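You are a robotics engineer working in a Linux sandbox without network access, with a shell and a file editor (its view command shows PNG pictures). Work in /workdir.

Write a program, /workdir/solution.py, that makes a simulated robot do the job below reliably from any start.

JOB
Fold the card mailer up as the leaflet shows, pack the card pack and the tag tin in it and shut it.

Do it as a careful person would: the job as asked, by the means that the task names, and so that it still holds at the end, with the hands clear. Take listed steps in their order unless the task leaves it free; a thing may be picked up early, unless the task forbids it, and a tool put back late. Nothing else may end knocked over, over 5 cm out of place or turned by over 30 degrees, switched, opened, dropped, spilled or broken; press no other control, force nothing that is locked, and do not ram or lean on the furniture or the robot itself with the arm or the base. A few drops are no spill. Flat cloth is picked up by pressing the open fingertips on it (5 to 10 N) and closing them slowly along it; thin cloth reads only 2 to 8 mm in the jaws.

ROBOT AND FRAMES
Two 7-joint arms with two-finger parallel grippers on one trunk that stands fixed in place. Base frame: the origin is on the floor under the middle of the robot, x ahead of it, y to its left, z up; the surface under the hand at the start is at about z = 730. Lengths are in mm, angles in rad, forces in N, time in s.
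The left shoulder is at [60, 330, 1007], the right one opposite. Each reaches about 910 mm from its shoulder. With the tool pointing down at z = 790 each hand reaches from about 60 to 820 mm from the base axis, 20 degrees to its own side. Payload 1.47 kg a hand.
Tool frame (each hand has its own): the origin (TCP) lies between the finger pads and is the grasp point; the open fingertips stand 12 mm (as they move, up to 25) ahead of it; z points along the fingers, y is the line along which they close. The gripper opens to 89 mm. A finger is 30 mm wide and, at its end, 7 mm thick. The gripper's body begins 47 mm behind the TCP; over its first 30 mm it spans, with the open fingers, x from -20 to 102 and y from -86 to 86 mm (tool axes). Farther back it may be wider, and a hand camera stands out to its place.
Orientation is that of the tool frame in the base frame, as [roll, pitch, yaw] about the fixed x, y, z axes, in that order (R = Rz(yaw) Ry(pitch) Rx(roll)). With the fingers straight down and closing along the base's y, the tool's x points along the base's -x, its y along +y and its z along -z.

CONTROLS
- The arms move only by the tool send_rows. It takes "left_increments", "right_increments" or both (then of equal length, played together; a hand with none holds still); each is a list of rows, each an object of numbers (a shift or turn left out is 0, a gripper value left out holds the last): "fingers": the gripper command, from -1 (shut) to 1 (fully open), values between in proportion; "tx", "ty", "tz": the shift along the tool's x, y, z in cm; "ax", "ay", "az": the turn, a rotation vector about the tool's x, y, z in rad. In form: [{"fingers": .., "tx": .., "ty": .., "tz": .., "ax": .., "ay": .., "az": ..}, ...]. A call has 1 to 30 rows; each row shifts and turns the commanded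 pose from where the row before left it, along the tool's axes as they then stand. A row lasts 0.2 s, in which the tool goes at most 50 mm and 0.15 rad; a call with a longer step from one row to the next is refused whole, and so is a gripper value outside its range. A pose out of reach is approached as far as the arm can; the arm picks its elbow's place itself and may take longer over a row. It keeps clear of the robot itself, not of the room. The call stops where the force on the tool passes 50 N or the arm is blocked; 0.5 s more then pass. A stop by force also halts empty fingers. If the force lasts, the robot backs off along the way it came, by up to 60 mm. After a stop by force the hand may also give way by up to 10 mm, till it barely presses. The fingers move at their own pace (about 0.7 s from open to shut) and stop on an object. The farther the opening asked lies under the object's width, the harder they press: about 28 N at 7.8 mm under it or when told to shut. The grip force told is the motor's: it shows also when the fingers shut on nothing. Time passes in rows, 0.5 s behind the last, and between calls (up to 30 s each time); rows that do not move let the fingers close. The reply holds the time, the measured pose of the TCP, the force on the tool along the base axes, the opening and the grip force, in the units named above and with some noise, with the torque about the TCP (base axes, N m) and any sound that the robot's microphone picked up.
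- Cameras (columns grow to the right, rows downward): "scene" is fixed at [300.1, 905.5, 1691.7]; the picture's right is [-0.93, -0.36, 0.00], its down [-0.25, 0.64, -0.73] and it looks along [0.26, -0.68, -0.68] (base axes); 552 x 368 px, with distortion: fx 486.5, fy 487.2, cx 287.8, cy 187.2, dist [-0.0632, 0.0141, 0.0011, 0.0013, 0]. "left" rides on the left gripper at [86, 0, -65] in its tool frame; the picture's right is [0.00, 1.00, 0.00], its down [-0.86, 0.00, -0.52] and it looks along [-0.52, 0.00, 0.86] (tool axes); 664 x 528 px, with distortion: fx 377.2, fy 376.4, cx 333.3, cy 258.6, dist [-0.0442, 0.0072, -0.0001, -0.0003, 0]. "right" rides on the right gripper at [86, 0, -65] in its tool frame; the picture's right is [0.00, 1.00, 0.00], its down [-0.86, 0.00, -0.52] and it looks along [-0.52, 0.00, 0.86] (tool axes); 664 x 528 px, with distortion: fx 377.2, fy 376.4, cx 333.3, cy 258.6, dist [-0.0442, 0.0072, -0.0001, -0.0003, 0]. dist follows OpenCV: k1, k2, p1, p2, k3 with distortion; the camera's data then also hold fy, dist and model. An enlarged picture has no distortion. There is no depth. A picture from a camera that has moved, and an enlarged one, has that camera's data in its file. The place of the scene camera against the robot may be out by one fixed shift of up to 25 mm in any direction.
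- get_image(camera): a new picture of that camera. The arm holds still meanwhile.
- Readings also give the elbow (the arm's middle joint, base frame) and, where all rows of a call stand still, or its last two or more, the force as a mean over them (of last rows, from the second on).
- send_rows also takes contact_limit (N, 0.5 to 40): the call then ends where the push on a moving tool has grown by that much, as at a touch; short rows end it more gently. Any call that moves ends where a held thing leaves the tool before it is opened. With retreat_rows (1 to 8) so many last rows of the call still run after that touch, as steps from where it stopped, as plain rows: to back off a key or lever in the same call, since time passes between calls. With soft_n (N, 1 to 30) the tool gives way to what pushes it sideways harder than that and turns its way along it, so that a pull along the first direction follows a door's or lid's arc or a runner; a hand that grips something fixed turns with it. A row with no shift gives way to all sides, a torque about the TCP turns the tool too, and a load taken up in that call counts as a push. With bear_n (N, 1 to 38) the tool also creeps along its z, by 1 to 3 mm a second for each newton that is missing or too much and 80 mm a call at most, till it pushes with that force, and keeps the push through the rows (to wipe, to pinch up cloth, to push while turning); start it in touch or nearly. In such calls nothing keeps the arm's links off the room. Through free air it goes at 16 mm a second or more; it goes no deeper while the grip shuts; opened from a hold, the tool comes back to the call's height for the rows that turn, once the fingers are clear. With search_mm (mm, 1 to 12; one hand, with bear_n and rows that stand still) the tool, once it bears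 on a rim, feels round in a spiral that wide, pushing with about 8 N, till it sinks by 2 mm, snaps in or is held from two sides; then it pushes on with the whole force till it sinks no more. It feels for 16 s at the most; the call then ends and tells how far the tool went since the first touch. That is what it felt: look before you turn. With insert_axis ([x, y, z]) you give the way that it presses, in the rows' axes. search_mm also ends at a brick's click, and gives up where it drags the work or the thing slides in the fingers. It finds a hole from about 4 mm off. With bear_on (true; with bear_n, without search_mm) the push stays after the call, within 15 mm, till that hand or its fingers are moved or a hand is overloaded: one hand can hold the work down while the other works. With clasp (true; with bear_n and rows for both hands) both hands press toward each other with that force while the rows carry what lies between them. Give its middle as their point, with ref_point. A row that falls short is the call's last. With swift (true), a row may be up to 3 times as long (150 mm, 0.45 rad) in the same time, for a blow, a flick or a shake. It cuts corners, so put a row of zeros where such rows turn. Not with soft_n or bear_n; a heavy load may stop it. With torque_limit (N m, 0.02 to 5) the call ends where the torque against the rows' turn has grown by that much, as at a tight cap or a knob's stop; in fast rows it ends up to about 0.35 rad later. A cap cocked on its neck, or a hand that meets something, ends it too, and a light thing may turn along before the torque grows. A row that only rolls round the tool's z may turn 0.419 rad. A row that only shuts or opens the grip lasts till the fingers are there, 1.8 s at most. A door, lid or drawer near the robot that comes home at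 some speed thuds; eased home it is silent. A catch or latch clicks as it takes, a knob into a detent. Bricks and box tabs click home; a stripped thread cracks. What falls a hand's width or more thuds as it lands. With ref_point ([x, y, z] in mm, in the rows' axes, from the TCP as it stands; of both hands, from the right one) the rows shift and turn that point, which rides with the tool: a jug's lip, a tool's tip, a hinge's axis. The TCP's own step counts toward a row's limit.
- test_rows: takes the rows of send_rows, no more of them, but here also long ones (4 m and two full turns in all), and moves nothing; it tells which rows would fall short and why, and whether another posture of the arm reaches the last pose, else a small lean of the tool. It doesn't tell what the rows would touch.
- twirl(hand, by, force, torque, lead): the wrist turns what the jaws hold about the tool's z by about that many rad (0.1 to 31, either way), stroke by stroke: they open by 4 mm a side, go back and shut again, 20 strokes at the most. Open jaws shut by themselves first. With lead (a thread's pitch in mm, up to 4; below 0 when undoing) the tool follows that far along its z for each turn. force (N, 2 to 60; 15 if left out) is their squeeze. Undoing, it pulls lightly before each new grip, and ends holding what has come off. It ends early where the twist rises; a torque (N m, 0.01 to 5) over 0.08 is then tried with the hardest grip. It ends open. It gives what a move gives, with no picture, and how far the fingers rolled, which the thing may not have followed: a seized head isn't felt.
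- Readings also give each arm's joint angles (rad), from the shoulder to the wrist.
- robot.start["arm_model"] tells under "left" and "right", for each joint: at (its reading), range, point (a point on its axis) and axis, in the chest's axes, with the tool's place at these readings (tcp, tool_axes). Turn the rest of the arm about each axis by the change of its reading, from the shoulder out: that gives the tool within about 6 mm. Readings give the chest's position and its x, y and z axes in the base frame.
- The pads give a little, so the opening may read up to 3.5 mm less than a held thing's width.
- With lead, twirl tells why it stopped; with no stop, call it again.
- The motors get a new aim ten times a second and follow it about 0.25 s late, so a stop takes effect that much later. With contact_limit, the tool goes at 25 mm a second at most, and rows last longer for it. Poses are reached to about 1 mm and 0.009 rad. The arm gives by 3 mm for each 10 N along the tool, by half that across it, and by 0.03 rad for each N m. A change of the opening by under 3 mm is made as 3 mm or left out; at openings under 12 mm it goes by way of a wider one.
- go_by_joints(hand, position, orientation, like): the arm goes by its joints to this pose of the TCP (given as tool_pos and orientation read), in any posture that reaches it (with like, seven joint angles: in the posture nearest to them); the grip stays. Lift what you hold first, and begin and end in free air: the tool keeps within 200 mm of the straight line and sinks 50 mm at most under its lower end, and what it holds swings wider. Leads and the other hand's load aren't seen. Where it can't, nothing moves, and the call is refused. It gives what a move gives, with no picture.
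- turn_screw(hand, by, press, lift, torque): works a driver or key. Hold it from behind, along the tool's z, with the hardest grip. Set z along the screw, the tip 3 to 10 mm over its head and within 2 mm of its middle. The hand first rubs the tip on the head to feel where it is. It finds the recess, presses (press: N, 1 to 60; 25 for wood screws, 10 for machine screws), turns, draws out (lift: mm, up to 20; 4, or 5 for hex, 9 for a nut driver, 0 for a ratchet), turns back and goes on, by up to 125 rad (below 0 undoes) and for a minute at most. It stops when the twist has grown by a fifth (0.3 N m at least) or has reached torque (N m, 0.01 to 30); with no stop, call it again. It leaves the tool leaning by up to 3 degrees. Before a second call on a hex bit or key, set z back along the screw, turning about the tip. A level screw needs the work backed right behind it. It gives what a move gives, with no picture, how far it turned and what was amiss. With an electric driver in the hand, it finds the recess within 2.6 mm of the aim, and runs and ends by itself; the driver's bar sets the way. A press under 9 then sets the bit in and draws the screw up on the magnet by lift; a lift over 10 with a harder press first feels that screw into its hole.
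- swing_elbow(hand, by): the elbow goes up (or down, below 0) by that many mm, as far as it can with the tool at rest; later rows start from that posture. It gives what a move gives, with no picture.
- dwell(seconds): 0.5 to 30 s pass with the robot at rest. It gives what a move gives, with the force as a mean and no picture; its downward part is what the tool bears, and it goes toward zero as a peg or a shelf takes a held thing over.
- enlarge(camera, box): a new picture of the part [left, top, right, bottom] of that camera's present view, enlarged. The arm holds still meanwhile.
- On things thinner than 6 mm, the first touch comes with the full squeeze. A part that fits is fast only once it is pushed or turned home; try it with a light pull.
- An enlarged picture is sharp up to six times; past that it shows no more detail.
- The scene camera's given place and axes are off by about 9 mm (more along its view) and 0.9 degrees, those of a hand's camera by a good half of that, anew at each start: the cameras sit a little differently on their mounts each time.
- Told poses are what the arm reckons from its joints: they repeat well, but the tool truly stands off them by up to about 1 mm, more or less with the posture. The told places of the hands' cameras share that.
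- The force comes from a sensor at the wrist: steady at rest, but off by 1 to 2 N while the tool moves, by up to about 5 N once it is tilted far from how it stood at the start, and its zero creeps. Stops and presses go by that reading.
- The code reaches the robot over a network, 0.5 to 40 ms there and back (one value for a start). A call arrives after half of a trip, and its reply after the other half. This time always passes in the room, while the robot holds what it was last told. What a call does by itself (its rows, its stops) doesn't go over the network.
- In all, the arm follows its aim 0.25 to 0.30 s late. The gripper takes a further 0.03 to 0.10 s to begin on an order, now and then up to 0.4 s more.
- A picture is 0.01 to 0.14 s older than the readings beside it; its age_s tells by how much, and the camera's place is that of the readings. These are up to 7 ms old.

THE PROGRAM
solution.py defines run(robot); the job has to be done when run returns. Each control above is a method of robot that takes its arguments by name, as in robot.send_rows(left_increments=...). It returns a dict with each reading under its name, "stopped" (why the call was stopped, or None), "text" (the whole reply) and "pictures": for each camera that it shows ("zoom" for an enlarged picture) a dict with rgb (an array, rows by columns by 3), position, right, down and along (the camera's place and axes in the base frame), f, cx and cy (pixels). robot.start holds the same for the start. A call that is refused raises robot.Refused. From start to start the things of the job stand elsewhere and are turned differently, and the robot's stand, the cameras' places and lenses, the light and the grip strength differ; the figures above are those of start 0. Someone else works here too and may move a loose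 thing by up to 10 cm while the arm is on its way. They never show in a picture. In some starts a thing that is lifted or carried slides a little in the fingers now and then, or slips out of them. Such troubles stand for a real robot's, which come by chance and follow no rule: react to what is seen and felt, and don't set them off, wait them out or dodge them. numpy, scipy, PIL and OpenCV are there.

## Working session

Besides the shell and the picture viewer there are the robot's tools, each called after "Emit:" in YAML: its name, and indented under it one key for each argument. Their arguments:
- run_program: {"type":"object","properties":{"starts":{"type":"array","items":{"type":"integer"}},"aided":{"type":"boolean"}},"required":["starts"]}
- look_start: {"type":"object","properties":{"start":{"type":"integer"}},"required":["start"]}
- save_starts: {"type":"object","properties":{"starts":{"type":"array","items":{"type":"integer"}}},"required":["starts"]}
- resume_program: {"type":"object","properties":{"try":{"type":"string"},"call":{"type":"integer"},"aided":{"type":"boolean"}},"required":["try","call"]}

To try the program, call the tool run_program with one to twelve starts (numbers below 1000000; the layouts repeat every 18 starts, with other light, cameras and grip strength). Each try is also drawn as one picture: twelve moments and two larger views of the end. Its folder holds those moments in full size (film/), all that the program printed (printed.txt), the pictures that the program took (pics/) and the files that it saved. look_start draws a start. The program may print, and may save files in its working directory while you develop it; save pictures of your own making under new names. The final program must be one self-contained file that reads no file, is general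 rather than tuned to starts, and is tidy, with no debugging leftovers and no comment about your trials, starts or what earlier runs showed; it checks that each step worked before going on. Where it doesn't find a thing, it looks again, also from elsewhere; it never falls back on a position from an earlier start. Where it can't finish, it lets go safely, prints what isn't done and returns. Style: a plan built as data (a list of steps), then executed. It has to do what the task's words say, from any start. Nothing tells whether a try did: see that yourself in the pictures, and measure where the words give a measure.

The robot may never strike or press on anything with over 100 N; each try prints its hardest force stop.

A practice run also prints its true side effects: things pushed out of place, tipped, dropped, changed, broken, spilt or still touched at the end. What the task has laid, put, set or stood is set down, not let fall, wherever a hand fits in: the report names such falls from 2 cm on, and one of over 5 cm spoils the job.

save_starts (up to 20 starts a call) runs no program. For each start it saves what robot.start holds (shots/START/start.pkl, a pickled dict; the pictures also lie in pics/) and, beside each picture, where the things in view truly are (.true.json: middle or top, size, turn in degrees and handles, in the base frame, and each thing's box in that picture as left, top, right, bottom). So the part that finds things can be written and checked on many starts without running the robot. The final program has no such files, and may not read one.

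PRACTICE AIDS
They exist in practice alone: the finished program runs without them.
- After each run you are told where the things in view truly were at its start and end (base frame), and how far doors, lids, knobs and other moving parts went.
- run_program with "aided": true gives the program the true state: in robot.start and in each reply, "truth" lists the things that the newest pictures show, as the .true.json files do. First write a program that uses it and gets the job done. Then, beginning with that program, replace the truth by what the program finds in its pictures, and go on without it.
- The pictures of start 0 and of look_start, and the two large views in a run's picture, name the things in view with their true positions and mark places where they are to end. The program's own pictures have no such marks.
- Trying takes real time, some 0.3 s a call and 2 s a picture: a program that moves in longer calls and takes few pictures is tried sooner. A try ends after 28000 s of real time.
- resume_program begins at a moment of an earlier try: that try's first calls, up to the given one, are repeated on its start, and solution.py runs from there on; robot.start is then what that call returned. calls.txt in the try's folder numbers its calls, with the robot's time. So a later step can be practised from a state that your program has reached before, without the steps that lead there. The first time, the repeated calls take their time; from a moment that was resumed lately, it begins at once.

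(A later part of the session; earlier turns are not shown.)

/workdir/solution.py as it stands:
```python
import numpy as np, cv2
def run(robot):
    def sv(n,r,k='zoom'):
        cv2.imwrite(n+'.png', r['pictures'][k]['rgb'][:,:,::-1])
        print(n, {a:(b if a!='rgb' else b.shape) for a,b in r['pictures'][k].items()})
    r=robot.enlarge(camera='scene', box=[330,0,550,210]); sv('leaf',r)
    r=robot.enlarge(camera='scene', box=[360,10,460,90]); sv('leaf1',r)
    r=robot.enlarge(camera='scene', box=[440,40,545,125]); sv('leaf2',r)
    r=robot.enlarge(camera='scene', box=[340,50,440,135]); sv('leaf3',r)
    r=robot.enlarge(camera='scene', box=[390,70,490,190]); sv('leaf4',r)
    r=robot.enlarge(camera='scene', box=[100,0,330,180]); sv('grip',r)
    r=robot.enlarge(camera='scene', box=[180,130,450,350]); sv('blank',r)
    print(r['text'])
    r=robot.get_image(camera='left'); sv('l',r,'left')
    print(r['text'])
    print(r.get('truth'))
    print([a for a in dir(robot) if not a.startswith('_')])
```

Emit:
run_program:
  starts: [1]
  aided: true

```text
start 1: the program ran to its end; ended at 0 s after 8 calls; force stops 0; side effects: none; picture: runs/002_start1/film.png
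truly, at the start (base frame, mm): card mailer middle [551.0, -29.0, 731.0], turned -117.0 degrees; card pack middle [575.0, 329.0, 739.0], turned -158.0 degrees; card mailer inside top [554.0, -30.0, 733.0], turned -117.0 degrees; tag tin middle [618.0, -317.0, 739.0], turned -65.0 degrees; card mailer right inner wall middle [459.0, -211.0, 731.0], turned to 0.0 degrees (shut 90.0, open 0.0); card mailer right wall top middle [475.0, -180.0, 731.0], turned to 0.0 degrees (shut 90.0, open 0.0); card mailer right outer wall middle [490.0, -149.0, 731.0], turned to 0.0 degrees (shut 90.0, open 0.0); card mailer right front ear middle [412.0, -101.0, 731.0], turned to -0.0 degrees (shut 90.0, open 0.0); card mailer left front ear middle [526.0, 126.0, 731.0], turned to -0.0 degrees (shut 90.0, open 0.0); card mailer right back ear middle [576.0, -184.0, 731.0], turned to 0.0 degrees (shut 90.0, open 0.0); card mailer front wall middle [468.0, 13.0, 731.0], turned to 0.0 degrees (shut 90.0, open 0.0); card mailer left outer wall middle [611.0, 92.0, 731.0], turned to 0.0 degrees (shut 90.0, open 0.0); card mailer left wall top middle [627.0, 123.0, 731.0], turned to 0.0 degrees (shut 90.0, open 0.0); card mailer left inner wall middle [642.0, 154.0, 731.0], turned to 0.0 degrees (shut 90.0, open 0.0); card mailer back wall middle [634.0, -70.0, 731.0], turned to -0.0 degrees (shut 90.0, open 0.0); card mailer right lid wing middle [665.0, -215.0, 731.0], turned to 0.0 degrees (shut 90.0, open 0.0)
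truly, at the end (base frame, mm): card mailer middle [551.0, -29.0, 731.0], turned -117.0 degrees; card pack middle [575.0, 329.0, 739.0], turned -158.0 degrees; card mailer inside top [554.0, -30.0, 733.0], turned -117.0 degrees; tag tin middle [618.0, -317.0, 739.0], turned -65.0 degrees; card mailer right inner wall middle [459.0, -211.0, 731.0], turned to 0.0 degrees (shut 90.0, open 0.0); card mailer right wall top middle [475.0, -180.0, 731.0], turned to 0.0 degrees (shut 90.0, open 0.0); card mailer right outer wall middle [490.0, -149.0, 731.0], turned to 0.0 degrees (shut 90.0, open 0.0); card mailer right front ear middle [412.0, -101.0, 731.0], turned to -0.0 degrees (shut 90.0, open 0.0); card mailer left front ear middle [526.0, 126.0, 731.0], turned to -0.0 degrees (shut 90.0, open 0.0); card mailer right back ear middle [576.0, -184.0, 731.0], turned to 0.0 degrees (shut 90.0, open 0.0); card mailer front wall middle [468.0, 13.0, 731.0], turned to 0.0 degrees (shut 90.0, open 0.0); card mailer left outer wall middle [611.0, 92.0, 731.0], turned to 0.0 degrees (shut 90.0, open 0.0); card mailer left wall top middle [627.0, 123.0, 731.0], turned to 0.0 degrees (shut 90.0, open 0.0); card mailer left inner wall middle [642.0, 154.0, 731.0], turned to 0.0 degrees (shut 90.0, open 0.0); card mailer back wall middle [634.0, -70.0, 731.0], turned to -0.0 degrees (shut 90.0, open 0.0); card mailer right lid wing middle [665.0, -215.0, 731.0], turned to 0.0 degrees (shut 90.0, open 0.0)
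truly, parts that move: card mailer right inner wall turns from 90 (shut) to 0 (open) degrees: 0 at the start, 0 to 0 on the way, 0 at the end; card mailer right wall top turns from 90 (shut) to 0 (open) degrees: 0 at the start, 0 to 0 on the way, 0 at the end; card mailer right outer wall turns from 90 (shut) to 0 (open) degrees: 0 at the start, 0 to 0 on the way, 0 at the end; card mailer right front ear turns from 90 (shut) to 0 (open) degrees: -0 at the start, -0 to -0 on the way, -0 at the end; card mailer left front ear turns from 90 (shut) to 0 (open) degrees: -0 at the start, -0 to -0 on the way, -0 at the end; card mailer right back ear turns from 90 (shut) to 0 (open) degrees: 0 at the start, 0 to 0 on the way, 0 at the end; card mailer front wall turns from 90 (shut) to 0 (open) degrees: 0 at the start, 0 to 0 on the way, 0 at the end; card mailer left outer wall turns from 90 (shut) to 0 (open) degrees: 0 at the start, 0 to 0 on the way, 0 at the end
ailer right inner wall', 'centre': [459.0, -211.0, 731.0], 'handles': [[449.0, -232.0, 731.0]], 'moves': 'turns', 'axis': [-0.89, 0.45, 0.0], 'pivot': [473.0, -183.0, 731.0], 'now': 0.0, 'shut_open': [90.0, 0.0]}, {'name': 'card mailer right wall top', 'centre': [475.0, -180.0, 731.0], 'moves': 'turns', 'axis': [-0.89, 0.45, 0.0], 'pivot': [476.0, -177.0, 731.0], 'now': 0.0, 'shut_open': [90.0, 0.0]}, {'name': 'card mailer right outer wall', 'centre': [490.0, -149.0, 731.0], 'moves': 'turns', 'axis': [-0.89, 0.45, 0.0], 'pivot': [504.0, -121.0, 731.0], 'now': 0.0, 'shut_open': [90.0, 0.0]}, {'name': 'card mailer right front ear', 'centre': [412.0, -101.0, 731.0], 'handles': [[405.0, -123.0, 731.0]], 'moves': 'turns', 'axis': [-0.89, 0.45, 0.0], 'pivot': [422.0, -76.0, 731.0], 'now': -0.0, 'shut_open': [90.0, 0.0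]}, {'name': 'card mailer left front ear', 'centre': [526.0, 126.0, 731.0], 'handles': [[539.0, 144.0, 731.0]], 'moves': 'turns', 'axis': [0.89, -0.45, 0.0], 'pivot': [512.0, 103.0, 731.0], 'now': -0.0, 'shut_open': [90.0, 0.0]}, {'name': 'card mailer right back ear', 'centre': [576.0, -184.0, 731.0], 'handles': [[562.0, -201.0, 731.0]], 'moves': 'turns', 'axis': [-0.89, 0.45, 0.0], 'pivot': [590.0, -160.0, 731.0], 'now': 0.0, 'shut_open': [90.0, 0.0]}, {'name': 'card mailer front wall', 'centre': [468.0, 13.0, 731.0], 'moves': 'turns', 'axis': [0.45, 0.89, 0.0], 'pivot': [496.0, -1.0, 731.0], 'now': 0.0, 'shut_open': [90.0, 0.0]}, {'name': 'card mailer left outer wall', 'centre': [611.0, 92.0, 731.0], 'moves': 'turns', 'axis': [0.89, -0.45, 0.0], 'pivot': [597.0, 64.0, 731.0], 'now': 0.0, 'shut_open': [90.0, 0.0]}, {'name': 'card mailer left wall top', 'centre': [627.0, 123.0, 731.0], 'moves': 'turns', 'axis': [0.89, -0.45, 0.0], 'pivot': [625.0, 120.0, 731.0], 'now': 0.0, 'shut_open': [90.0, 0.0]}, {'name': 'card mailer left inner wall', 'centre': [642.0, 154.0, 731.0], 'handles': [[653.0, 175.0, 731.0]], 'moves': 'turns', 'axis': [0.89, -0.45, 0.0], 'pivot': [628.0, 126.0, 731.0], 'now': 0.0, 'shut_open': [90.0, 0.0]}, {'name': 'card mailer back wall', 'centre': [634.0, -70.0, 731.0], 'moves': 'turns', 'axis': [-0.45, -0.89, 0.0], 'pivot': [606.0, -56.0, 731.0], 'now': -0.0, 'shut_open': [90.0, 0.0]}, {'name': 'card mailer right lid wing', 'centre': [665.0, -215.0, 731.0], 'handles': [[666.0, -241.0, 731.0]], 'moves': 'turns', 'axis': [-0.89, 0.45, 0.0], 'pivot': [673.0, -193.0, 731.0], 'now': 0.0, 'shut_open': [90.0, 0.0]}]
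['Refused', 'start']
```

```bash
cd /workdir && ls -R runs/002_start1 | head -60; head -c 2500 runs/002_start1/printed.txt; cat runs/002_start1/calls.txt
```

```text
runs/002_start1:
blank.png
calls.txt
film
film.png
grip.png
l.png
leaf.png
leaf1.png
leaf2.png
leaf3.png
leaf4.png
pics
printed.txt
solution.py

runs/002_start1/film:
00_0s.png
01_0s.png
02_0s.png
03_0s.png
04_0s.png
05_0s.png
06_0s.png
07_0s.png
08_0s.png
09_0s.png
10_0s.png
11_0s.png

runs/002_start1/pics:
000_left.json
000_left.png
000_right.json
000_right.png
000_scene.json
000_scene.png
001_zoom.json
001_zoom.png
002_zoom.json
002_zoom.png
003_zoom.json
003_zoom.png
004_zoom.json
004_zoom.png
005_zoom.json
005_zoom.png
006_zoom.json
006_zoom.png
007_zoom.json
007_zoom.png
008_left.json
008_left.png
leaf {'position': array([ 249.6, -607.7, 1368.9]), 'right': array([ 0.8661, -0.4999,  0.    ]), 'down': array([-0.3159, -0.5474, -0.775 ]), 'along': array([ 0.3874,  0.6712, -0.632 ]), 'f': 823.7, 'cx': 34.2, 'cy': 332.5, 'age_s': 0.016, 'rgb': (372, 552, 3)}
leaf1 {'position': array([ 249.6, -607.7, 1368.9]), 'right': array([ 0.8661, -0.4999,  0.    ]), 'down': array([-0.3159, -0.5474, -0.775 ]), 'along': array([ 0.3874,  0.6712, -0.632 ]), 'f': 2147.3, 'cx': -281.7, 'cy': 811.5, 'age_s': 0.046, 'rgb': (372, 552, 3)}
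leaf2 {'position': array([ 249.6, -607.7, 1368.9]), 'right': array([ 0.8661, -0.4999,  0.    ]), 'down': array([-0.3159, -0.5474, -0.775 ]), 'along': array([ 0.3874,  0.6712, -0.632 ]), 'f': 2013.6, 'cx': -603.4, 'cy': 636.7, 'age_s': 0.043, 'rgb': (372, 552, 3)}
leaf3 {'position': array([ 249.6, -607.7, 1368.9]), 'right': array([ 0.8661, -0.4999,  0.    ]), 'down': array([-0.3159, -0.5474, -0.775 ]), 'along': array([ 0.3874,  0.6712, -0.632 ]), 'f': 2050.0, 'cx': -167.7, 'cy': 596.9, 'age_s': 0.04, 'rgb': (372, 552, 3)}
leaf4 {'position': array([ 249.6, -607.7, 1368.9]), 'right': array([ 0.8661, -0.4999,  0.    ]), 'down': array([-0.3159, -0.5474, -0.775 ]), 'along': array([ 0.3874,  0.6712, -0.632 ]), 'f': 1457.6, 'cx': -194.5, 'cy': 363.7, 'age_s': 0.014, 'rgb': (372, 552, 3)}
grip {'position': array([ 249.6, -607.7, 1368.9]), 'right': array([ 0.8661, -0.4999,  0.    ]), 'down': array([-0.3159, -0.5474, -0.775 ]), 'along': array([ 0.3874,  0.6712, -0.632 ]), 'f': 964.4, 'cx': 427.2, 'cy': 386.8, 'age_s': 0.02, 'rgb': (372, 552, 3)}
blank {'position': array([ 249.6, -607.7, 1368.9]), 'right': array([ 0.8661, -0.4999,  0.    ]), 'down': array([-0.3159, -0.5474, -0.775 ]), 'along': array([ 0.3874,  0.6712, -0.632 ]), 'f': 798.2, 'cx': 229.8, 'cy': 96.4, 'age_s': 0.027, 'rgb': (372, 552, 3)}
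1.68 times; it has an f, cx and cy of its own
l {'position': array([ 334.4,  194.7, 1119.5]), 'right': array([ 1.0e-04,  1.0e+00, -1.6e-03]), 'down': array([8.561e-01, 7.000e-04, 5.169e-01]), 'along': array([ 0.5169, -0.0015, -0.8561]), 'f': 377.2, 'cx': 333.3, 'cy': 258.6, 'fy': 376.4, 'dist': array([-0.0442,  0.0072, -0.0001, -0.0003,  0.    ]), 'model': 'radial', 'age_s': 0.042, 'rgb': (528, 664, 3)}
taken
[{'name': 'card mailer', 'centre': [551.0, -29.0, 731.0], 'size': [206.0, 123.0, 3.0], 'yaw': -117.0, 'tilt': 0, 'foot_top_z': [730.0, 733.0]}, {'name': 'card pack', 'centre': [575.0, 329.0, 739.0], 'size': [96.0, 54.0, 18.0], 'yaw': -158.0, 'tilt': 01 0.1 s enlarge
2 0.1 s enlarge
3 0.1 s enlarge
4 0.1 s enlarge
5 0.2 s enlarge
6 0.2 s enlarge
7 0.3 s enlarge
8 0.3 s get_image
```

```bash
cd /workdir/runs/002_start1 && python3 -c "
import cv2,numpy as np
r=lambda n:cv2.resize(cv2.imread(n+'.png'),None,fx=1.5,fy=1.5,interpolation=cv2.INTER_CUBIC)
cv2.imwrite('/tmp/a.png',np.vstack([np.hstack([r('leaf1'),r('leaf2')]),np.hstack([r('leaf3'),r('leaf4')])]))
cv2.imwrite('/tmp/b.png',np.vstack([np.hstack([r('leaf'),r('grip')]),np.hstack([r('blank'),r('blank')*0])]))
"
```

```text
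(no output)
```

View /tmp/a.png

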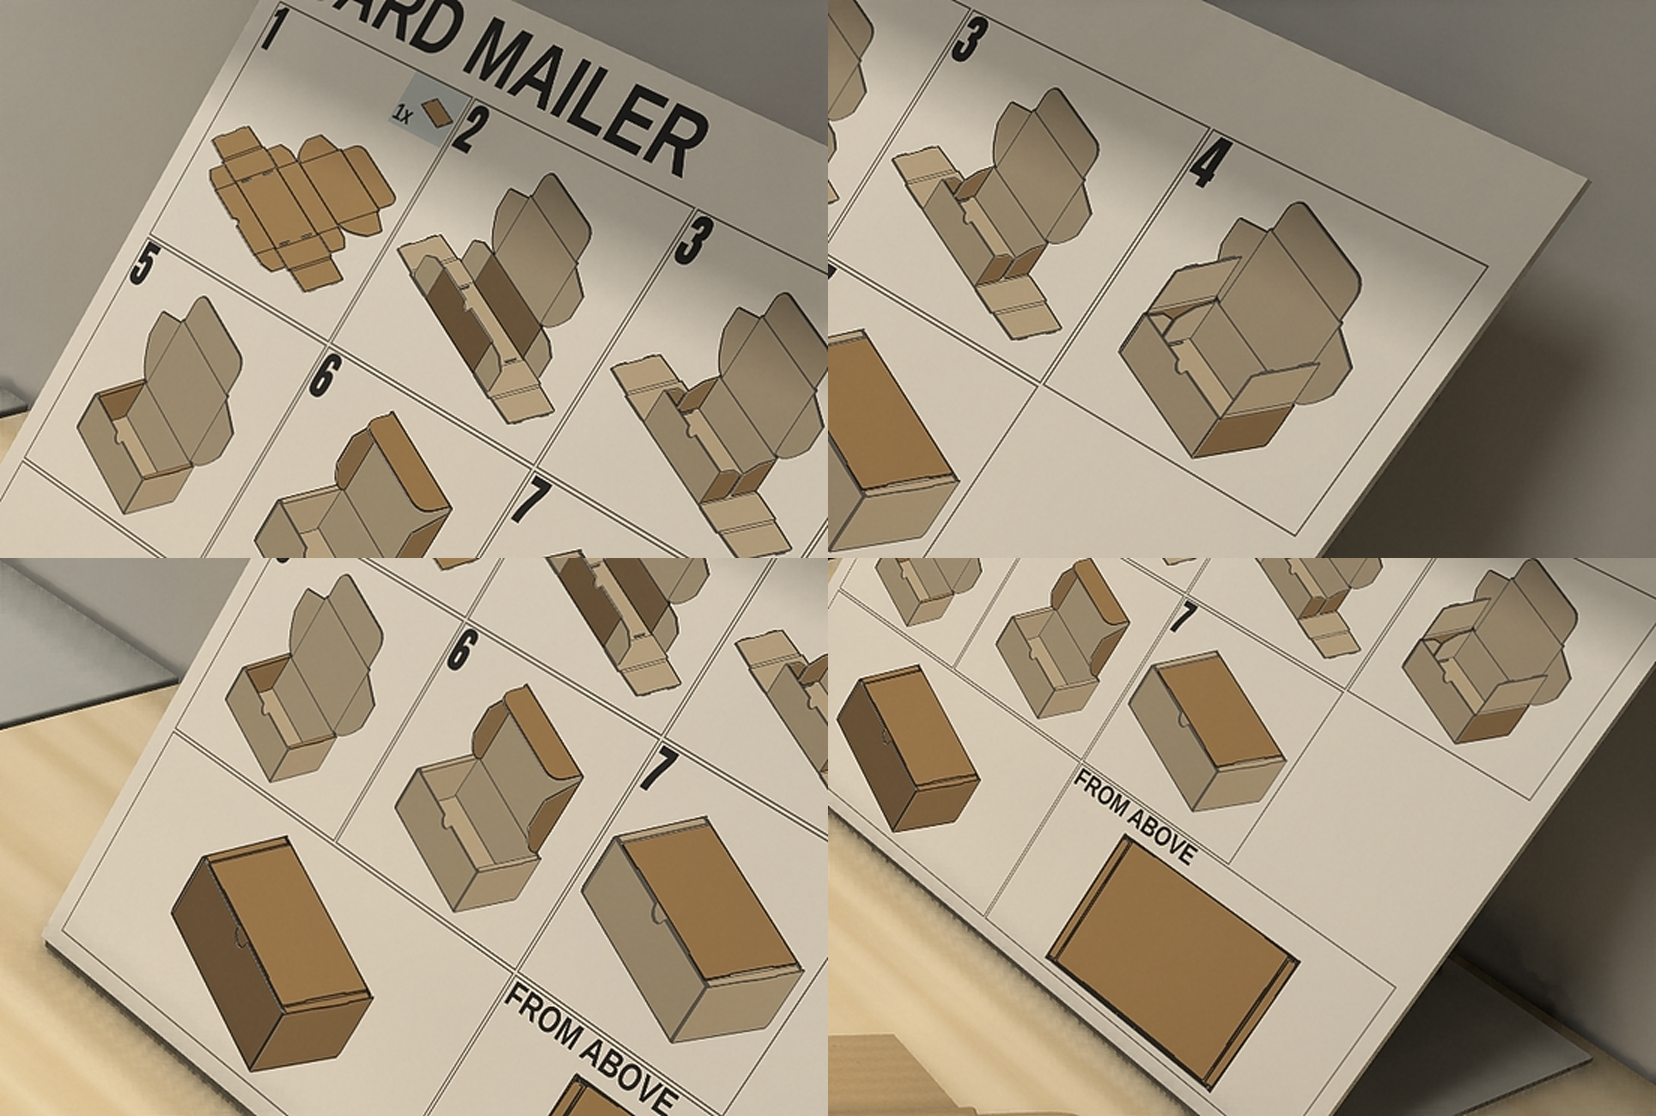

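View /tmp/b.png

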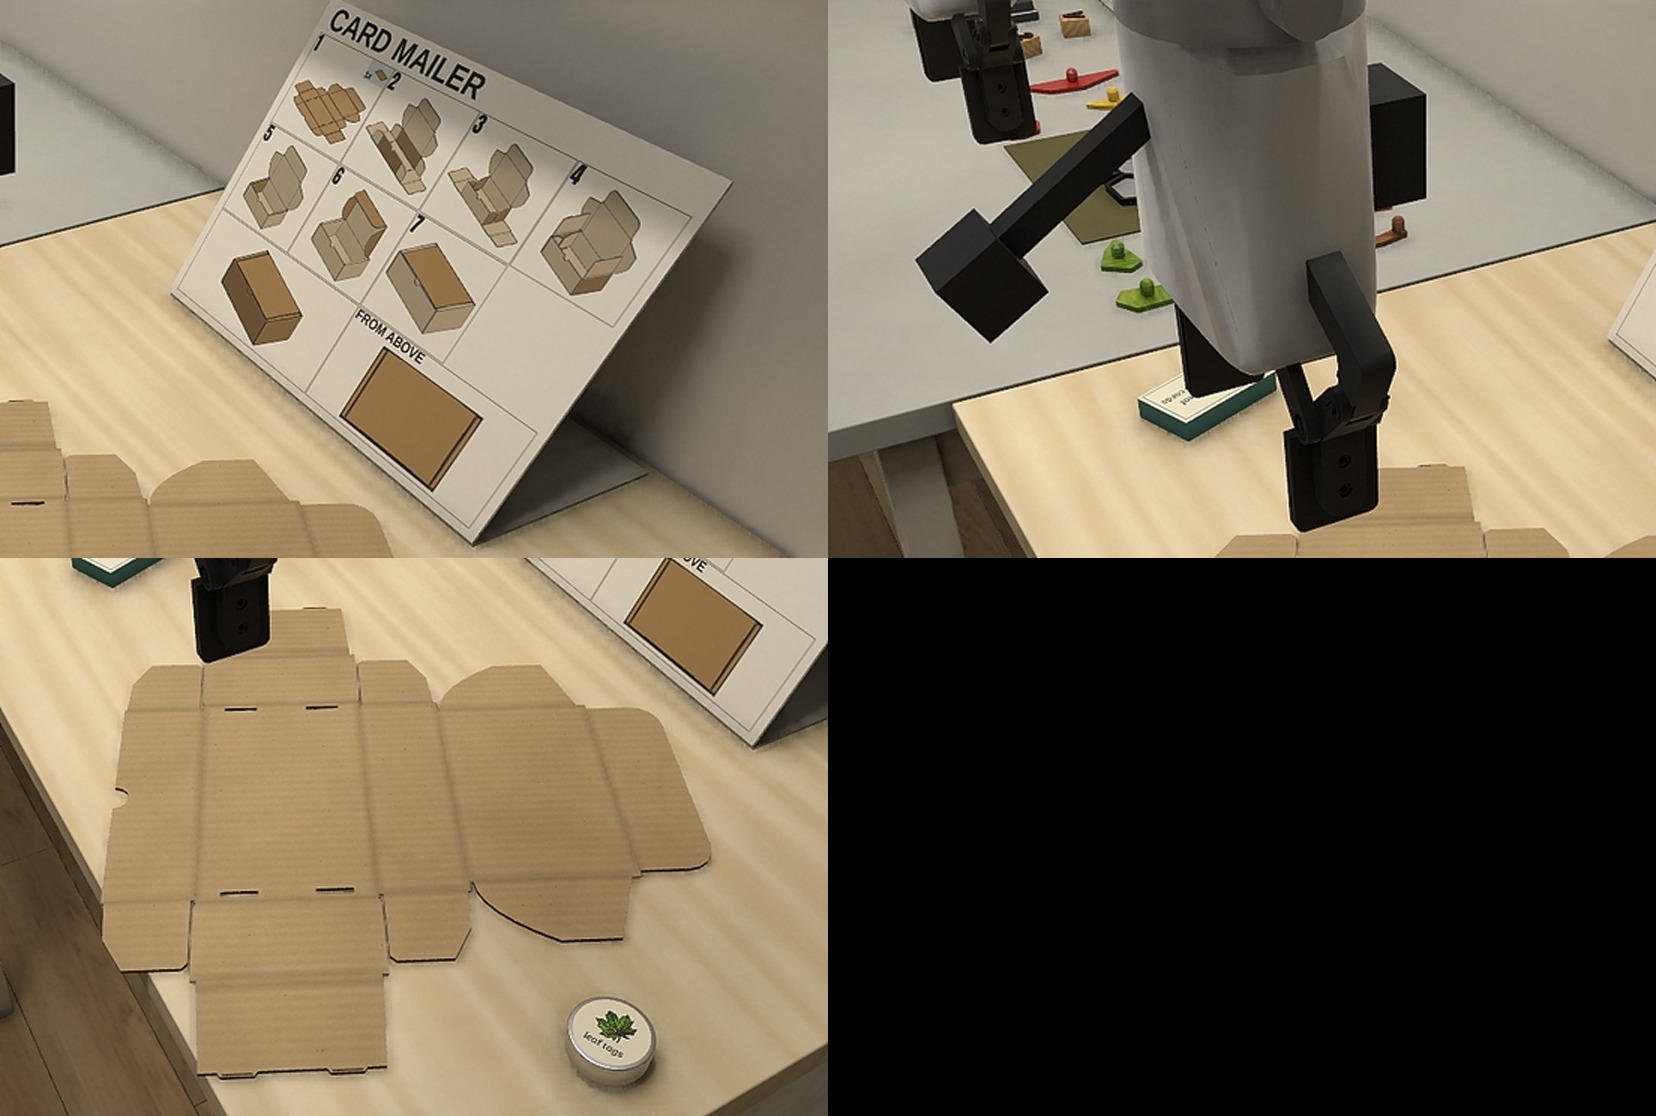

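View /workdir/runs/002_start1/film.png

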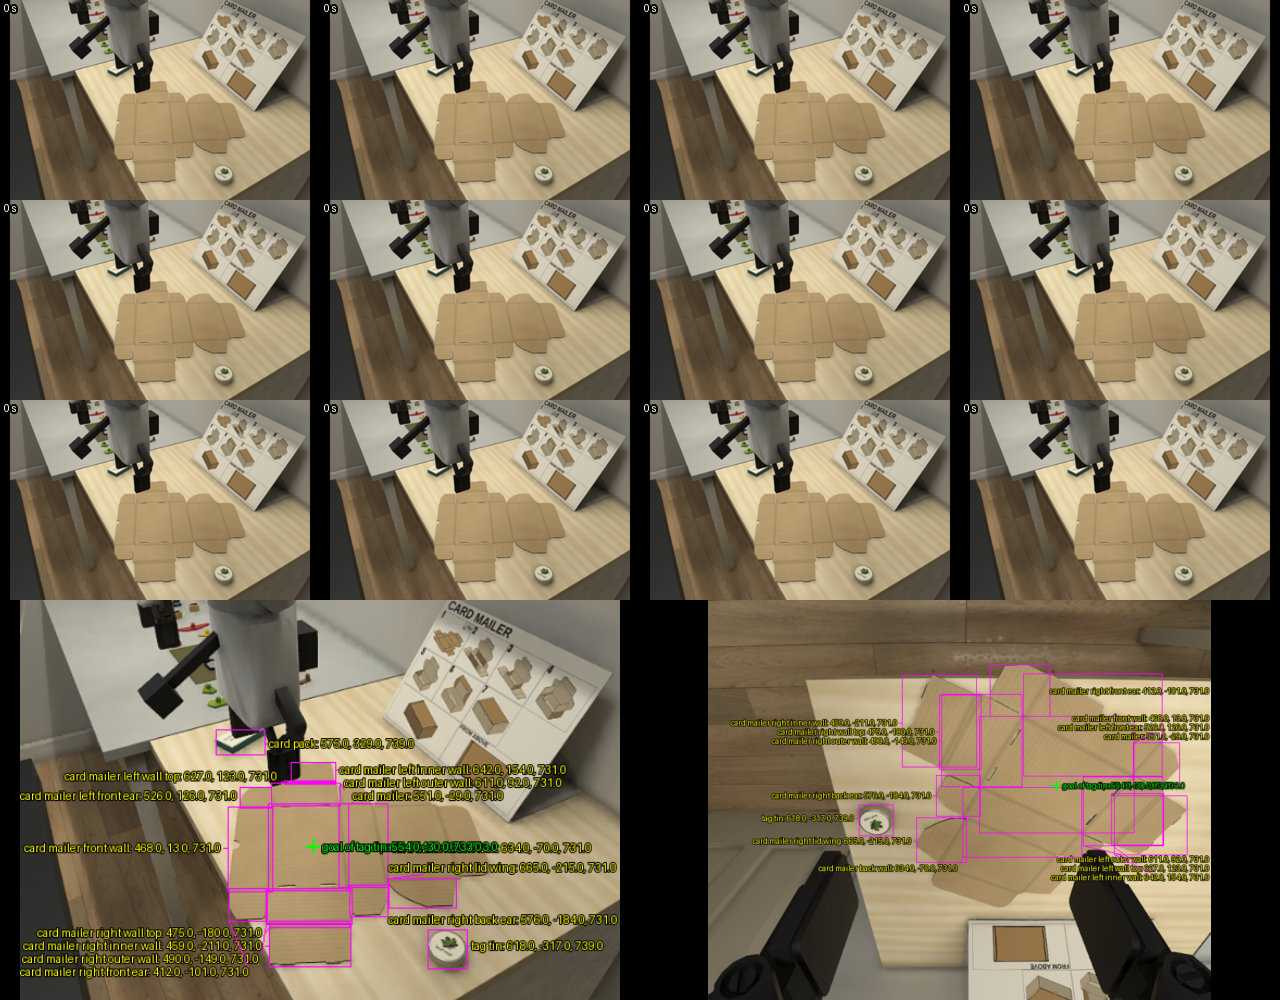

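```bash
mkdir -p /workdir/dev && cd /workdir && python3 -c "
import json,pickle,numpy as np,collections
acc=collections.defaultdict(list)
for i in range(18):
    seen={}
    for c in ['scene','left','right']:
        d=json.load(open(f'shots/{i}/pics/000_{c}.true.json'))
        for t in d['things']: seen[t['name']]=t
    m=seen['card mailer']; c=np.array(m['centre'][:2]); 
    a=np.radians(m['yaw'])
    if 'card mailer left inner wall' in seen and 'card mailer right inner wall' in seen:
        d=np.array(seen['card mailer right inner wall']['centre'])-seen['card mailer left inner wall']['centre']; a=np.arctan2(d[1],d[0])
    R=np.array([[np.cos(a),np.sin(a)],[-np.sin(a),np.cos(a)]])
    for k,t in seen.items():
        if 'moves' in t:
            acc[k].append(np.r_[R@(np.array(t['pivot'][:2])-c),R@(np.array(t['centre'][:2])-c), R@(np.array(t.get('handles',[t['centre']])[0][:2])-c)])
for k,v in sorted(acc.items()): print(k,len(v),np.round(np.mean(v,0),1))
for i in range(18):
    s=pickle.load(open(f'shots/{i}/start.pkl','rb'))
    print(i,s['left_orientation'],s['right_orientation'],s['left_joint angles'],s['right_joint angles'],s['pictures']['left']['f'],s['pictures']['left']['rgb'].shape,np.round(s['pictures']['left']['position']-s['left_tool_pos']),s['pictures']['scene']['position'])
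"
```

```text
card mailer back wall 14 [-0.1 61.4  0.  93.3  0.  93.3]
card mailer front wall 15 [  0.  -61.6   0.1 -92.7   0.1 -92.7]
card mailer left back ear 11 [-100.    93.7 -127.5   91.8 -149.3   87.9]
card mailer left front ear 14 [ -99.9  -93.7 -127.3  -91.7 -149.4  -87.9]
card mailer left inner wall 15 [-1.729e+02 -0.000e+00 -2.041e+02 -1.000e-01 -2.275e+02  0.000e+00]
card mailer left lid wing 9 [ -92.2  183.  -115.4  185.6 -138.   198.4]
card mailer left outer wall 13 [-1.033e+02 -1.000e-01 -1.351e+02 -0.000e+00 -1.351e+02 -0.000e+00]
card mailer left wall top 14 [-1.663e+02 -1.000e-01 -1.699e+02  1.000e-01 -1.699e+02  1.000e-01]
card mailer lid 6 [-1.000e-01  1.246e+02 -1.000e-01  1.844e+02 -1.000e-01  1.844e+02]
card mailer right back ear 12 [ 99.7  93.7 127.4  91.8 149.3  87.7]
card mailer right front ear 15 [100.  -93.6 127.2 -91.6 149.3 -87.7]
card mailer right inner wall 15 [1.730e+02 1.000e-01 2.041e+02 0.000e+00 2.273e+02 0.000e+00]
card mailer right lid wing 7 [ 91.9 182.8 115.3 185.6 137.9 198.2]
card mailer right outer wall 16 [ 1.032e+02 -1.000e-01  1.350e+02 -1.000e-01  1.350e+02 -1.000e-01]
card mailer right wall top 16 [1.662e+02 1.000e-01 1.699e+02 1.000e-01 1.699e+02 1.000e-01]
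card mailer tuck flap 3 [  0.4 244.5   0.5 273.    0.5 292.8]
0 [-3.141, 0.0, -3.142] [3.14, 0.0, 3.142] [1.241, -0.386, -0.719, 2.121, -0.258, 1.326, -2.519] [1.452, -0.356, -0.867, 2.039, -0.276, 1.347, -2.463] 377.2 (528, 664, 3) [-86.   1.  65.] [ 300.1  905.5 1691.7]
1 [3.141, 0.0, -3.14] [3.141, 0.002, 3.141] [0.672, -0.333, -0.264, 2.114, -0.087, 1.353, -2.7] [1.459, -0.473, -0.862, 2.066, -0.36, 1.407, -2.424] 377.2 (528, 664, 3) [-86.   0.  65.] [ 249.6 -607.7 1368.9]
2 [-3.141, 0.0, 3.141] [-3.142, 0.0, -3.139] [0.67, -0.335, -0.262, 2.103, -0.087, 1.365, -2.702] [1.456, -0.304, -0.883, 2.061, -0.243, 1.285, -2.477] 377.2 (528, 664, 3) [-86.  -0.  65.] [ 308.8  641.9 1455.5]
3 [-3.141, -0.002, -3.14] [-3.142, 0.001, -3.141] [1.22, -0.578, -0.73, 2.232, -0.379, 1.377, -2.485] [0.304, 0.007, 0.19, 1.812, -0.003, 1.321, -2.648] 377.2 (528, 664, 3) [-86.   0.  65.] [ 358.7 -528.3 1380.4]
4 [-3.142, -0.002, -3.14] [3.142, -0.002, -3.138] [1.176, -0.44, -0.756, 2.066, -0.298, 1.414, -2.621] [0.597, -0.106, -0.079, 1.965, -0.009, 1.285, -2.623] 377.2 (528, 664, 3) [-85.  -0.  65.] [ 439.9  735.8 1340.3]
5 [3.141, 0.0, 3.141] [-3.142, 0.002, -3.141] [-0.668, 0.543, -0.093, 1.285, 0.049, 1.316, 2.381] [1.988, -0.717, -1.548, 1.773, -0.726, 1.433, -2.573] 377.2 (528, 664, 3) [-86.  -0.  65.] [ -75.3 1455.2 1896. ]
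6 [3.14, 0.0, 3.141] [3.142, 0.0, -3.142] [1.03, -0.627, -0.581, 2.187, -0.33, 1.504, -2.578] [0.81, -0.279, -0.148, 2.026, -0.042, 1.393, -2.468] 377.2 (528, 664, 3) [-87.  -1.  65.] [ 222.7 1082.1 1514.8]
7 [-3.14, -0.002, 3.141] [-3.14, 0.002, -3.138] [-1.682, -0.419, 1.236, 1.904, 0.401, 1.4, 2.592] [0.59, -0.105, -0.077, 2.037, -0.01, 1.21, -2.627] 377.2 (528, 664, 3) [-87.   0.  65.] [ 123.7  689.7 1369.9]
8 [-3.142, 0.0, -3.142] [3.141, 0.0, -3.14] [0.953, -0.175, -0.435, 2.0, -0.075, 1.3, -2.599] [1.356, -0.621, -0.771, 2.108, -0.419, 1.511, -2.429] 377.2 (528, 664, 3) [-86.  -0.  65.] [ 351.2 -751.2 1306.9]
9 [3.141, 0.002, 3.14] [3.141, 0.0, -3.141] [1.4, -0.463, -1.045, 2.192, -0.424, 1.225, -2.588] [0.459, -0.068, 0.07, 2.039, 0.005, 1.169, -2.616] 377.2 (528, 664, 3) [-86.  -0.  64.] [ 298.6  933.5 1698. ]
10 [3.141, 0.0, -3.142] [-3.142, 0.0, -3.139] [0.22, 0.122, 0.23, 1.899, -0.03, 1.124, -2.679] [1.431, -0.459, -0.871, 2.149, -0.358, 1.319, -2.435] 377.2 (528, 664, 3) [-86.   0.  65.] [ 402.6 -709.9 1346.9]
11 [-3.141, 0.0, 3.141] [3.14, 0.001, 3.14] [-0.726, -0.243, -0.056, 2.243, -0.016, 1.141, 2.368] [1.442, -0.51, -0.857, 2.112, -0.384, 1.391, -2.417] 377.2 (528, 664, 3) [-86.   0.  65.] [ 268.1  734.8 1581.2]
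12 [3.142, 0.0, 3.141] [-3.14, 0.0, -3.142] [-0.637, 0.133, -0.056, 1.761, 0.007, 1.248, 2.447] [1.398, -0.59, -0.836, 2.185, -0.435, 1.398, -2.407] 377.2 (528, 664, 3) [-86.   0.  64.] [ 266.3 -861.7 1709.9]
13 [-3.141, 0.002, -3.141] [3.142, 0.002, 3.141] [1.855, -0.785, -1.443, 1.826, -0.782, 1.477, -2.587] [0.953, -0.19, -0.445, 2.051, -0.086, 1.262, -2.602] 377.2 (528, 664, 3) [-86.   0.  65.] [ -197.8 -1059.1  1708. ]
14 [3.138, 0.002, 3.14] [3.142, 0.0, 3.142] [1.288, -0.653, -0.998, 2.267, -0.56, 1.311, -2.585] [0.735, -0.126, -0.225, 2.056, -0.03, 1.21, -2.62] 377.2 (528, 664, 3) [-86.  -0.  65.] [ 363.3  672.3 1451.6]
15 [3.142, 0.0, -3.14] [-3.142, 0.0, -3.14] [1.354, -0.454, -1.077, 2.136, -0.419, 1.258, -2.684] [-0.607, 0.131, -0.049, 1.737, 0.007, 1.274, 2.484] 377.2 (528, 664, 3) [-87.  -0.  64.] [ 303.3 -662.7 1660. ]
16 [3.141, 0.002, 3.141] [-3.142, 0.0, 3.142] [1.264, -0.571, -0.93, 2.149, -0.457, 1.379, -2.63] [-0.567, 0.143, -0.061, 1.817, 0.009, 1.18, 2.51] 377.2 (528, 664, 3) [-86.   0.  65.] [  89.7  944.6 1593.9]
17 [3.134, -0.002, 3.138] [3.142, 0.0, 3.141] [1.513, -0.815, -0.824, 2.128, -0.569, 1.634, -2.306] [0.881, -0.288, -0.213, 2.028, -0.061, 1.396, -2.454] 377.2 (528, 664, 3) [-86.   0.  65.] [ 255.   707.2 1310.2]
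```

```bash
cd /workdir && cat > dev/lib0.py <<'EOF'
import numpy as np, cv2, pickle
from scipy.spatial.transform import Rotation as Rot

def V(*a): return np.array(a, float)
def unit(v): v=np.asarray(v,float); return v/np.linalg.norm(v)
def axes(z, x):
    z=unit(z); x=np.asarray(x,float); x=unit(x-z*(x@z)); return np.column_stack([x,np.cross(z,x),z])
def rot(axis,deg): return Rot.from_rotvec(unit(axis)*np.radians(deg)).as_matrix()
def tip_ahead(w):
    s=(w/2-9)/55; return 55*np.sqrt(1-s*s)-29.9
def gcmd(w): return float(np.clip(w/44.45-1,-1,1))
HANDS=('left','right')
class Bot:
    def __init__(s, robot):
        s.robot=robot; s.r=robot.start; s.cmd={}; s.n=0; s.log=[]
        s.w={h:s.r[h+'_opening'] for h in HANDS}
        for h in HANDS: s.sync(h)
    def meas(s,h):
        return np.array(s.r[h+'_tool_pos'],float), Rot.from_euler('xyz',s.r[h+'_orientation']).as_matrix()
    def sync(s,h): s.cmd[h]=s.meas(h)
    def force(s,h): return np.array(s.r[h+'_ft_force'])
    def call(s,name,**kw):
        r=getattr(s.robot,name)(**kw); s.n+=1
        if 'left_tool_pos' in r: s.r=r
        s.last=r
        return r
    def rows(s,h,way,step,astep):
        p,R=s.cmd[h]; out=[]
        return out
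    def go(s, step=40., astep=0.14, **kw):
        """left=[(p,R,w)], right=[...]; equal number of waypoints"""
        ways={h:kw.pop(h) for h in HANDS if h in kw}
        ways={h:(w if isinstance(w,list) else [w]) for h,w in ways.items()}
        cur={h:s.cmd[h] for h in ways}; seq={h:[] for h in ways}
        for k in range(max(len(w) for w in ways.values())):
            n=1; tg={}
            for h,w in ways.items():
                t=w[min(k,len(w)-1)]; p=cur[h][0] if t[0] is None else np.array(t[0],float); R=cur[h][1] if t[1] is None else t[1]
                rv=Rot.from_matrix(cur[h][1].T@R).as_rotvec()
                tg[h]=(p,R,rv,t[2] if len(t)>2 else None)
                n=max(n,int(np.ceil(np.linalg.norm(p-cur[h][0])/step-1e-6)),int(np.ceil(np.linalg.norm(rv)/astep-1e-6)))
            for h,(p,R,rv,w) in tg.items():
                p0,R0=cur[h]
                for i in range(1,n+1):
                    seq[h].append((p0+(p-p0)*i/n, R0@Rot.from_rotvec(rv*i/n).as_matrix(), w))
                cur[h]=(p,R)
        N=len(next(iter(seq.values())))
        for a in range(0,N,30):
            args={}
            for h in ways:
                p0,R0=s.cmd[h]; rows=[]
                for p,R,w in seq[h][a:a+30]:
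                    t=R0.T@(p-p0)/10; rv=Rot.from_matrix(R0.T@R).as_rotvec()
                    row=dict(tx=t[0],ty=t[1],tz=t[2],ax=rv[0],ay=rv[1],az=rv[2])
                    row={k:float(v) for k,v in row.items()}
                    if w is not None: row['fingers']=gcmd(w); s.w[h]=w
                    rows.append(row); p0,R0=p,R
                args[h+'_increments']=rows; s.cmd[h]=(p0,R0)
            r=s.call('send_rows',**args,**kw)
            if r['stopped']:
                print('STOP',r['stopped'])
                for h in ways: s.sync(h)
                return r
        return r
    def show(s,tag='',hs=HANDS):
        o=f"[{s.n} t={s.r['clock']:.1f}] {tag}"
        for h in hs:
            p,R=s.meas(h)
            o+=f" | {h[0]} p={np.round(p,1)} e={np.round(p-s.cmd[h][0],1)} a={np.linalg.norm(Rot.from_matrix(R.T@s.cmd[h][1]).as_rotvec()):.3f} F={s.force(h)} w={s.r[h+'_opening']}"
        print(o)
    def truth(s):
        return {t['name'].replace('card mailer ',''):t for t in s.last.get('truth',[])} if hasattr(s,'last') else {t['name'].replace('card mailer ',''):t for t in s.r.get('truth',[])}
    def angles(s):
        T=s.truth(); o={''.join(w[0] for w in k.split()):t['now'] for k,t in T.items() if 'now' in t}
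        m=T.get('card mailer',{})
        return f"{m.get('centre')} {m.get('yaw')} tilt {m.get('tilt')} "+' '.join(f'{k}={v:.0f}' for k,v in sorted(o.items()) if abs(v)>0.6)
    def pic(s,name,cam,box=None):
        r=s.call('enlarge',camera=cam,box=[int(v) for v in box]) if box is not None else s.call('get_image',camera=cam)
        p=r['pictures']['zoom' if box is not None else cam]
        cv2.imwrite(name+'.png',p['rgb'][:,:,::-1])
        pickle.dump(({k:v for k,v in p.items() if k!='rgb'},{k:v for k,v in s.r.items() if k not in('pictures','text','arm_model')}),open(name+'.pkl','wb'))
        return p
    def zoom(s,name,P,rad):
        c=s.robot.start['pictures'].get('scene') if 'scene' in s.robot.start.get('pictures',{}) else None
        if c is None:
            if not hasattr(s,'sc'): s.sc=s.call('get_image',camera='scene')['pictures']['scene']
            c=s.sc
        d=np.array(P)-c['position']; z=d@c['along']; u=c['cx']+c['f']*(d@c['right'])/z; v=c['cy']+c['f']*(d@c['down'])/z; k=c['f']*rad/z
        return s.pic(name,'scene',[max(0,u-1.5*k),max(0,v-k),min(552,u+1.5*k),min(368,v+k)])
DOWN=V(0,0,-1)
EOF
cat > dev/e1.py <<'EOF'
def run(robot):
    b=Bot(robot); T=b.truth(); m=T['card mailer']; c=V(*m['centre'])
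    R0=axes(DOWN,(-1,0,0))
    r=b.go(left=(V(430,330,1050),R0), right=(V(430,-250,1050),R0))
    print(r['text']); print(r['pictures'].keys()); b.show()
    # straight-down camera views
    Rc=axes((-0.516,0,-0.857),(-1,0,0))
    Rc=axes((-0.35,0,-0.93),(-1,0,0))
    b.go(left=(c+V(90,0,330),Rc)); b.show(); b.pic('top0','left')
    for i,(dx,dy) in enumerate([(0,130),(200,80),(200,-80),(0,-130)]):
        b.go(left=(c+V(60+dx,dy,170),Rc),right=(V(430,-450,1050),R0)); b.show(); b.pic(f'top{i+1}','left')
    b.go(left=(V(430,330,1050),R0), right=(V(430,-250,1050),R0))
    # gripper seen from the scene camera
    cam=robot.start['pictures']['scene']; al=unit(c+V(0,-150,200)-cam['position'])
    P=c+V(0,-150,200)
    z=unit(np.cross(al,np.cross(DOWN,al)))
    for name,x in (('gy',np.cross(z,al)),('gx',-al)):
        R=axes(z,x if x[0]<0 else -x) if name=='gy' else axes(z,x)
        for w in (89,0):
            b.go(right=(P,R,w)); b.go(right=[(P,R,w)]*4); b.show(name); b.zoom(f'{name}{w}',P-30*z,75)
    # contact behaviour
    P=V(c[0],c[1]-300,730+25+15)
    b.go(right=[(P+V(0,0,100),R0,0),(P,R0,0)]); b.show('above')
    r=b.go(right=(P-V(0,0,25),R0),contact_limit=3); print(r['text']); b.show('touch')
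    b.go(right=(b.cmd['right'][0]-V(0,0,2),R0)); b.show('2 more')
    b.go(right=[(None,None)]*3); b.show('still')
    b.go(right=[(None,None)]*3); b.show('still')
    b.go(left=(V(430,330,1000),R0)); b.show('left moved')
    b.go(right=(b.cmd['right'][0]-V(0,0,2),R0)); b.show('2 more')
    b.go(right=(b.cmd['right'][0]+V(0,0,30),R0)); b.show('up')
EOF
cat dev/lib0.py dev/e1.py > solution.py
```

```text
(no output)
```

Emit:
run_program:
  starts: [3]
  aided: true

```text
start 3: the program ran to its end; ended at 41 s after 32 calls; force stops 0; side effects: none; picture: runs/003_start3/film.png
truly, at the start (base frame, mm): card mailer middle [460.0, 53.0, 731.0], turned -94.0 degrees; card pack middle [536.0, 424.0, 739.0], turned -73.0 degrees; card mailer inside top [464.0, 53.0, 733.0], turned -94.0 degrees; tag tin middle [560.0, -211.0, 739.0], turned -87.0 degrees; card mailer left front ear middle [378.0, 187.0, 731.0], turned to -0.0 degrees (shut 90.0, open 0.0); card mailer left wall top middle [473.0, 222.0, 731.0], turned to 0.0 degrees (shut 90.0, open 0.0); card mailer left outer wall middle [470.0, 187.0, 731.0], turned to 0.0 degrees (shut 90.0, open 0.0); card mailer left inner wall middle [475.0, 256.0, 731.0], turned to 0.0 degrees (shut 90.0, open 0.0); card mailer right wall top middle [447.0, -117.0, 731.0], turned to 0.0 degrees (shut 90.0, open 0.0); card mailer right outer wall middle [449.0, -82.0, 731.0], turned to 0.0 degrees (shut 90.0, open 0.0); card mailer right back ear middle [541.0, -81.0, 731.0], turned to 0.0 degrees (shut 90.0, open 0.0); card mailer right inner wall middle [444.0, -151.0, 731.0], turned to 0.0 degrees (shut 90.0, open 0.0); card mailer right front ear middle [359.0, -67.0, 731.0], turned to -0.0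 degrees (shut 90.0, open 0.0); card mailer left back ear middle [561.0, 173.0, 731.0], turned to 0.0 degrees (shut 90.0, open 0.0); card mailer front wall middle [367.0, 60.0, 731.0], turned to 0.0 degrees (shut 90.0, open 0.0); card mailer right lid wing middle [636.0, -76.0, 731.0], turned to 0.0 degrees (shut 90.0, open 0.0)
truly, at the end (base frame, mm): card mailer middle [460.0, 53.0, 731.0], turned -94.0 degrees; card pack middle [536.0, 424.0, 739.0], turned -73.0 degrees; card mailer inside top [464.0, 53.0, 733.0], turned -94.0 degrees; tag tin middle [560.0, -211.0, 739.0], turned -87.0 degrees; card mailer right inner wall middle [444.0, -151.0, 731.0], turned to 0.0 degrees (shut 90.0, open 0.0); card mailer right wall top middle [447.0, -117.0, 731.0], turned to 0.0 degrees (shut 90.0, open 0.0); card mailer right outer wall middle [449.0, -82.0, 731.0], turned to 0.0 degrees (shut 90.0, open 0.0); card mailer right back ear middle [541.0, -81.0, 731.0], turned to 0.0 degrees (shut 90.0, open 0.0); card mailer right front ear middle [359.0, -67.0, 731.0], turned to -0.0 degrees (shut 90.0, open 0.0); card mailer right lid wing middle [636.0, -76.0, 731.0], turned to 0.0 degrees (shut 90.0, open 0.0); card mailer back wall middle [553.0, 46.0, 731.0], turned to -0.0 degrees (shut 90.0, open 0.0); leaf pane middle [496.0, 608.0, 739.0], turned 0.0 degrees; card mailer front wall middle [367.0, 60.0, 731.0], turned to 0.0 degrees (shut 90.0, open 0.0); card mailer lid middle [644.0, 39.0, 731.0], turned to -0.0 degrees (shut 90.0, open 0.0); leaf pane middle [493.0, 692.0, 739.0], turned -94.0 degrees; leaf pane middle [601.0, 597.0, 739.0], turned 144.0 degrees
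truly, parts that move: card mailer left front ear turns from 90 (shut) to 0 (open) degrees: -0 at the start, -0 to -0 on the way, -0 at the end; card mailer left wall top turns from 90 (shut) to 0 (open) degrees: 0 at the start, 0 to 0 on the way, 0 at the end; card mailer left outer wall turns from 90 (shut) to 0 (open) degrees: 0 at the start, 0 to 0 on the way, 0 at the end; card mailer left inner wall turns from 90 (shut) to 0 (open) degrees: 0 at the start, 0 to 0 on the way, 0 at the end; card mailer right wall top turns from 90 (shut) to 0 (open) degrees: 0 at the start, 0 to 0 on the way, 0 at the end; card mailer right outer wall turns from 90 (shut) to 0 (open) degrees: 0 at the start, 0 to 0 on the way, 0 at the end; card mailer right back ear turns from 90 (shut) to 0 (open) degrees: 0 at the start, 0 to 0 on the way, 0 at the end; card mailer right inner wall turns from 90 (shut) to 0 (open) degrees: 0 at the start, 0 to 0 on the way, 0 at the end
.4 1049.5] e=[-70.2 168.4  -0.5] a=0.005 F=[-0.2  0.4  0. ] w=88.8 | r p=[ 458.9 -247.9  770.4] e=[-1.1 -0.9  0.4] a=0.018 F=[-0.1  0.1 -0.2] w=0.0
STOP stopped in row 1 (right hand): the force on the tool changed by as much as was asked; the commanded pose now lies on the row's line, as far along as the tool got
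clock: 35.1
left_tool_pos: [359.8, 498.4, 1049.5]
left_orientation: [-3.138, 0.003, 3.138]
left_ft_force: [0.0, 0.2, 0.0]
left_torque: [-0.03, 0.01, 0.01]
left_opening: 88.8
left_gripper_force: 0.0
left_joint angles: [0.75, -0.866, -0.848, 2.199, -0.606, 1.593, -3.047]
left_elbow: [-60.0, 496.2, 1223.0]
right_tool_pos: [459.4, -247.9, 754.5]
right_orientation: [-3.137, 0.01, 3.128]
right_ft_force: [-0.2, -0.3, 0.6]
right_torque: [0.04, 0.01, 0.01]
right_opening: 0.0
right_gripper_force: 20.8
right_joint angles: [-1.239, 1.709, 1.595, 2.361, -1.662, 1.684, -2.014]
right_elbow: [204.1, -588.0, 967.9]
right joints allow a turn about the tool's z of: [5.061, -1.047]
chest position: [0.0, 0.0, 1006.9]
chest axes: [[1.0, 0.0, 0.0], [0.0, 1.0, 0.0], [0.0, 0.0, 1.0]]
stopped in row 1 (right hand): the force on the tool changed by as much as was asked; the commanded pose now lies on the row's line, as far along as the tool got
[26 t=35.1] touch | l p=[ 359.8  498.4 1049.5] e=[-70.2 168.4  -0.5] a=0.006 F=[0.  0.2 0. ] w=88.8 | r p=[ 459.4 -247.9  754.5] e=[0. 0. 0.] a=0.000 F=[-0.2 -0.3  0.6] w=0.0
[27 t=35.9] 2 more | l p=[ 359.8  498.4 1049.5] e=[-70.2 168.4  -0.5] a=0.005 F=[-0.1  0.1  0. ] w=88.8 | r p=[ 459.6 -247.9  754.3] e=[0.2 0.  1.8] a=0.006 F=[-0.2 -0.6  4.1] w=0.0
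[28 t=37.1] still | l p=[ 359.8  498.4 1049.5] e=[-70.2 168.4  -0.5] a=0.005 F=[-0.3  0.   0. ] w=88.8 | r p=[ 459.7 -247.9  754.3] e=[0.3 0.  1.8] a=0.006 F=[ 0.1 -0.3  3.8] w=0.0
[29 t=38.2] still | l p=[ 359.8  498.4 1049.5] e=[-70.2 168.4  -0.5] a=0.006 F=[ 0.2 -0.1  0.1] w=88.8 | r p=[ 459.7 -247.9  754.3] e=[0.3 0.  1.8] a=0.006 F=[-0.1 -0.4  3.9] w=0.0
[30 t=39.2] left moved | l p=[359.9 498.3 999. ] e=[-70.1 168.3  -1. ] a=0.005 F=[ 0.2 -0.2  0.3] w=88.8 | r p=[ 459.7 -247.8  754.3] e=[0.3 0.1 1.8] a=0.005 F=[-0.2 -0.7  3.9] w=0.0
[31 t=40.0] 2 more | l p=[359.6 498.5 999.4] e=[-70.4 168.5  -0.6] a=0.005 F=[0.2 0.1 0.1] w=88.8 | r p=[ 459.7 -247.8  754.3] e=[0.3 0.1 3.8] a=0.004 F=[-1.6 -1.7  8.5] w=0.0
[32 t=40.7] up | l p=[359.7 498.5 999.4] e=[-70.3 168.5  -0.6] a=0.004 F=[0.  0.1 0. ] w=88.8 | r p=[ 459.6 -247.9  780.1] e=[ 0.2  0.  -0.4] a=0.005 F=[ 0.2 -0.1  0. ] w=0.0
```

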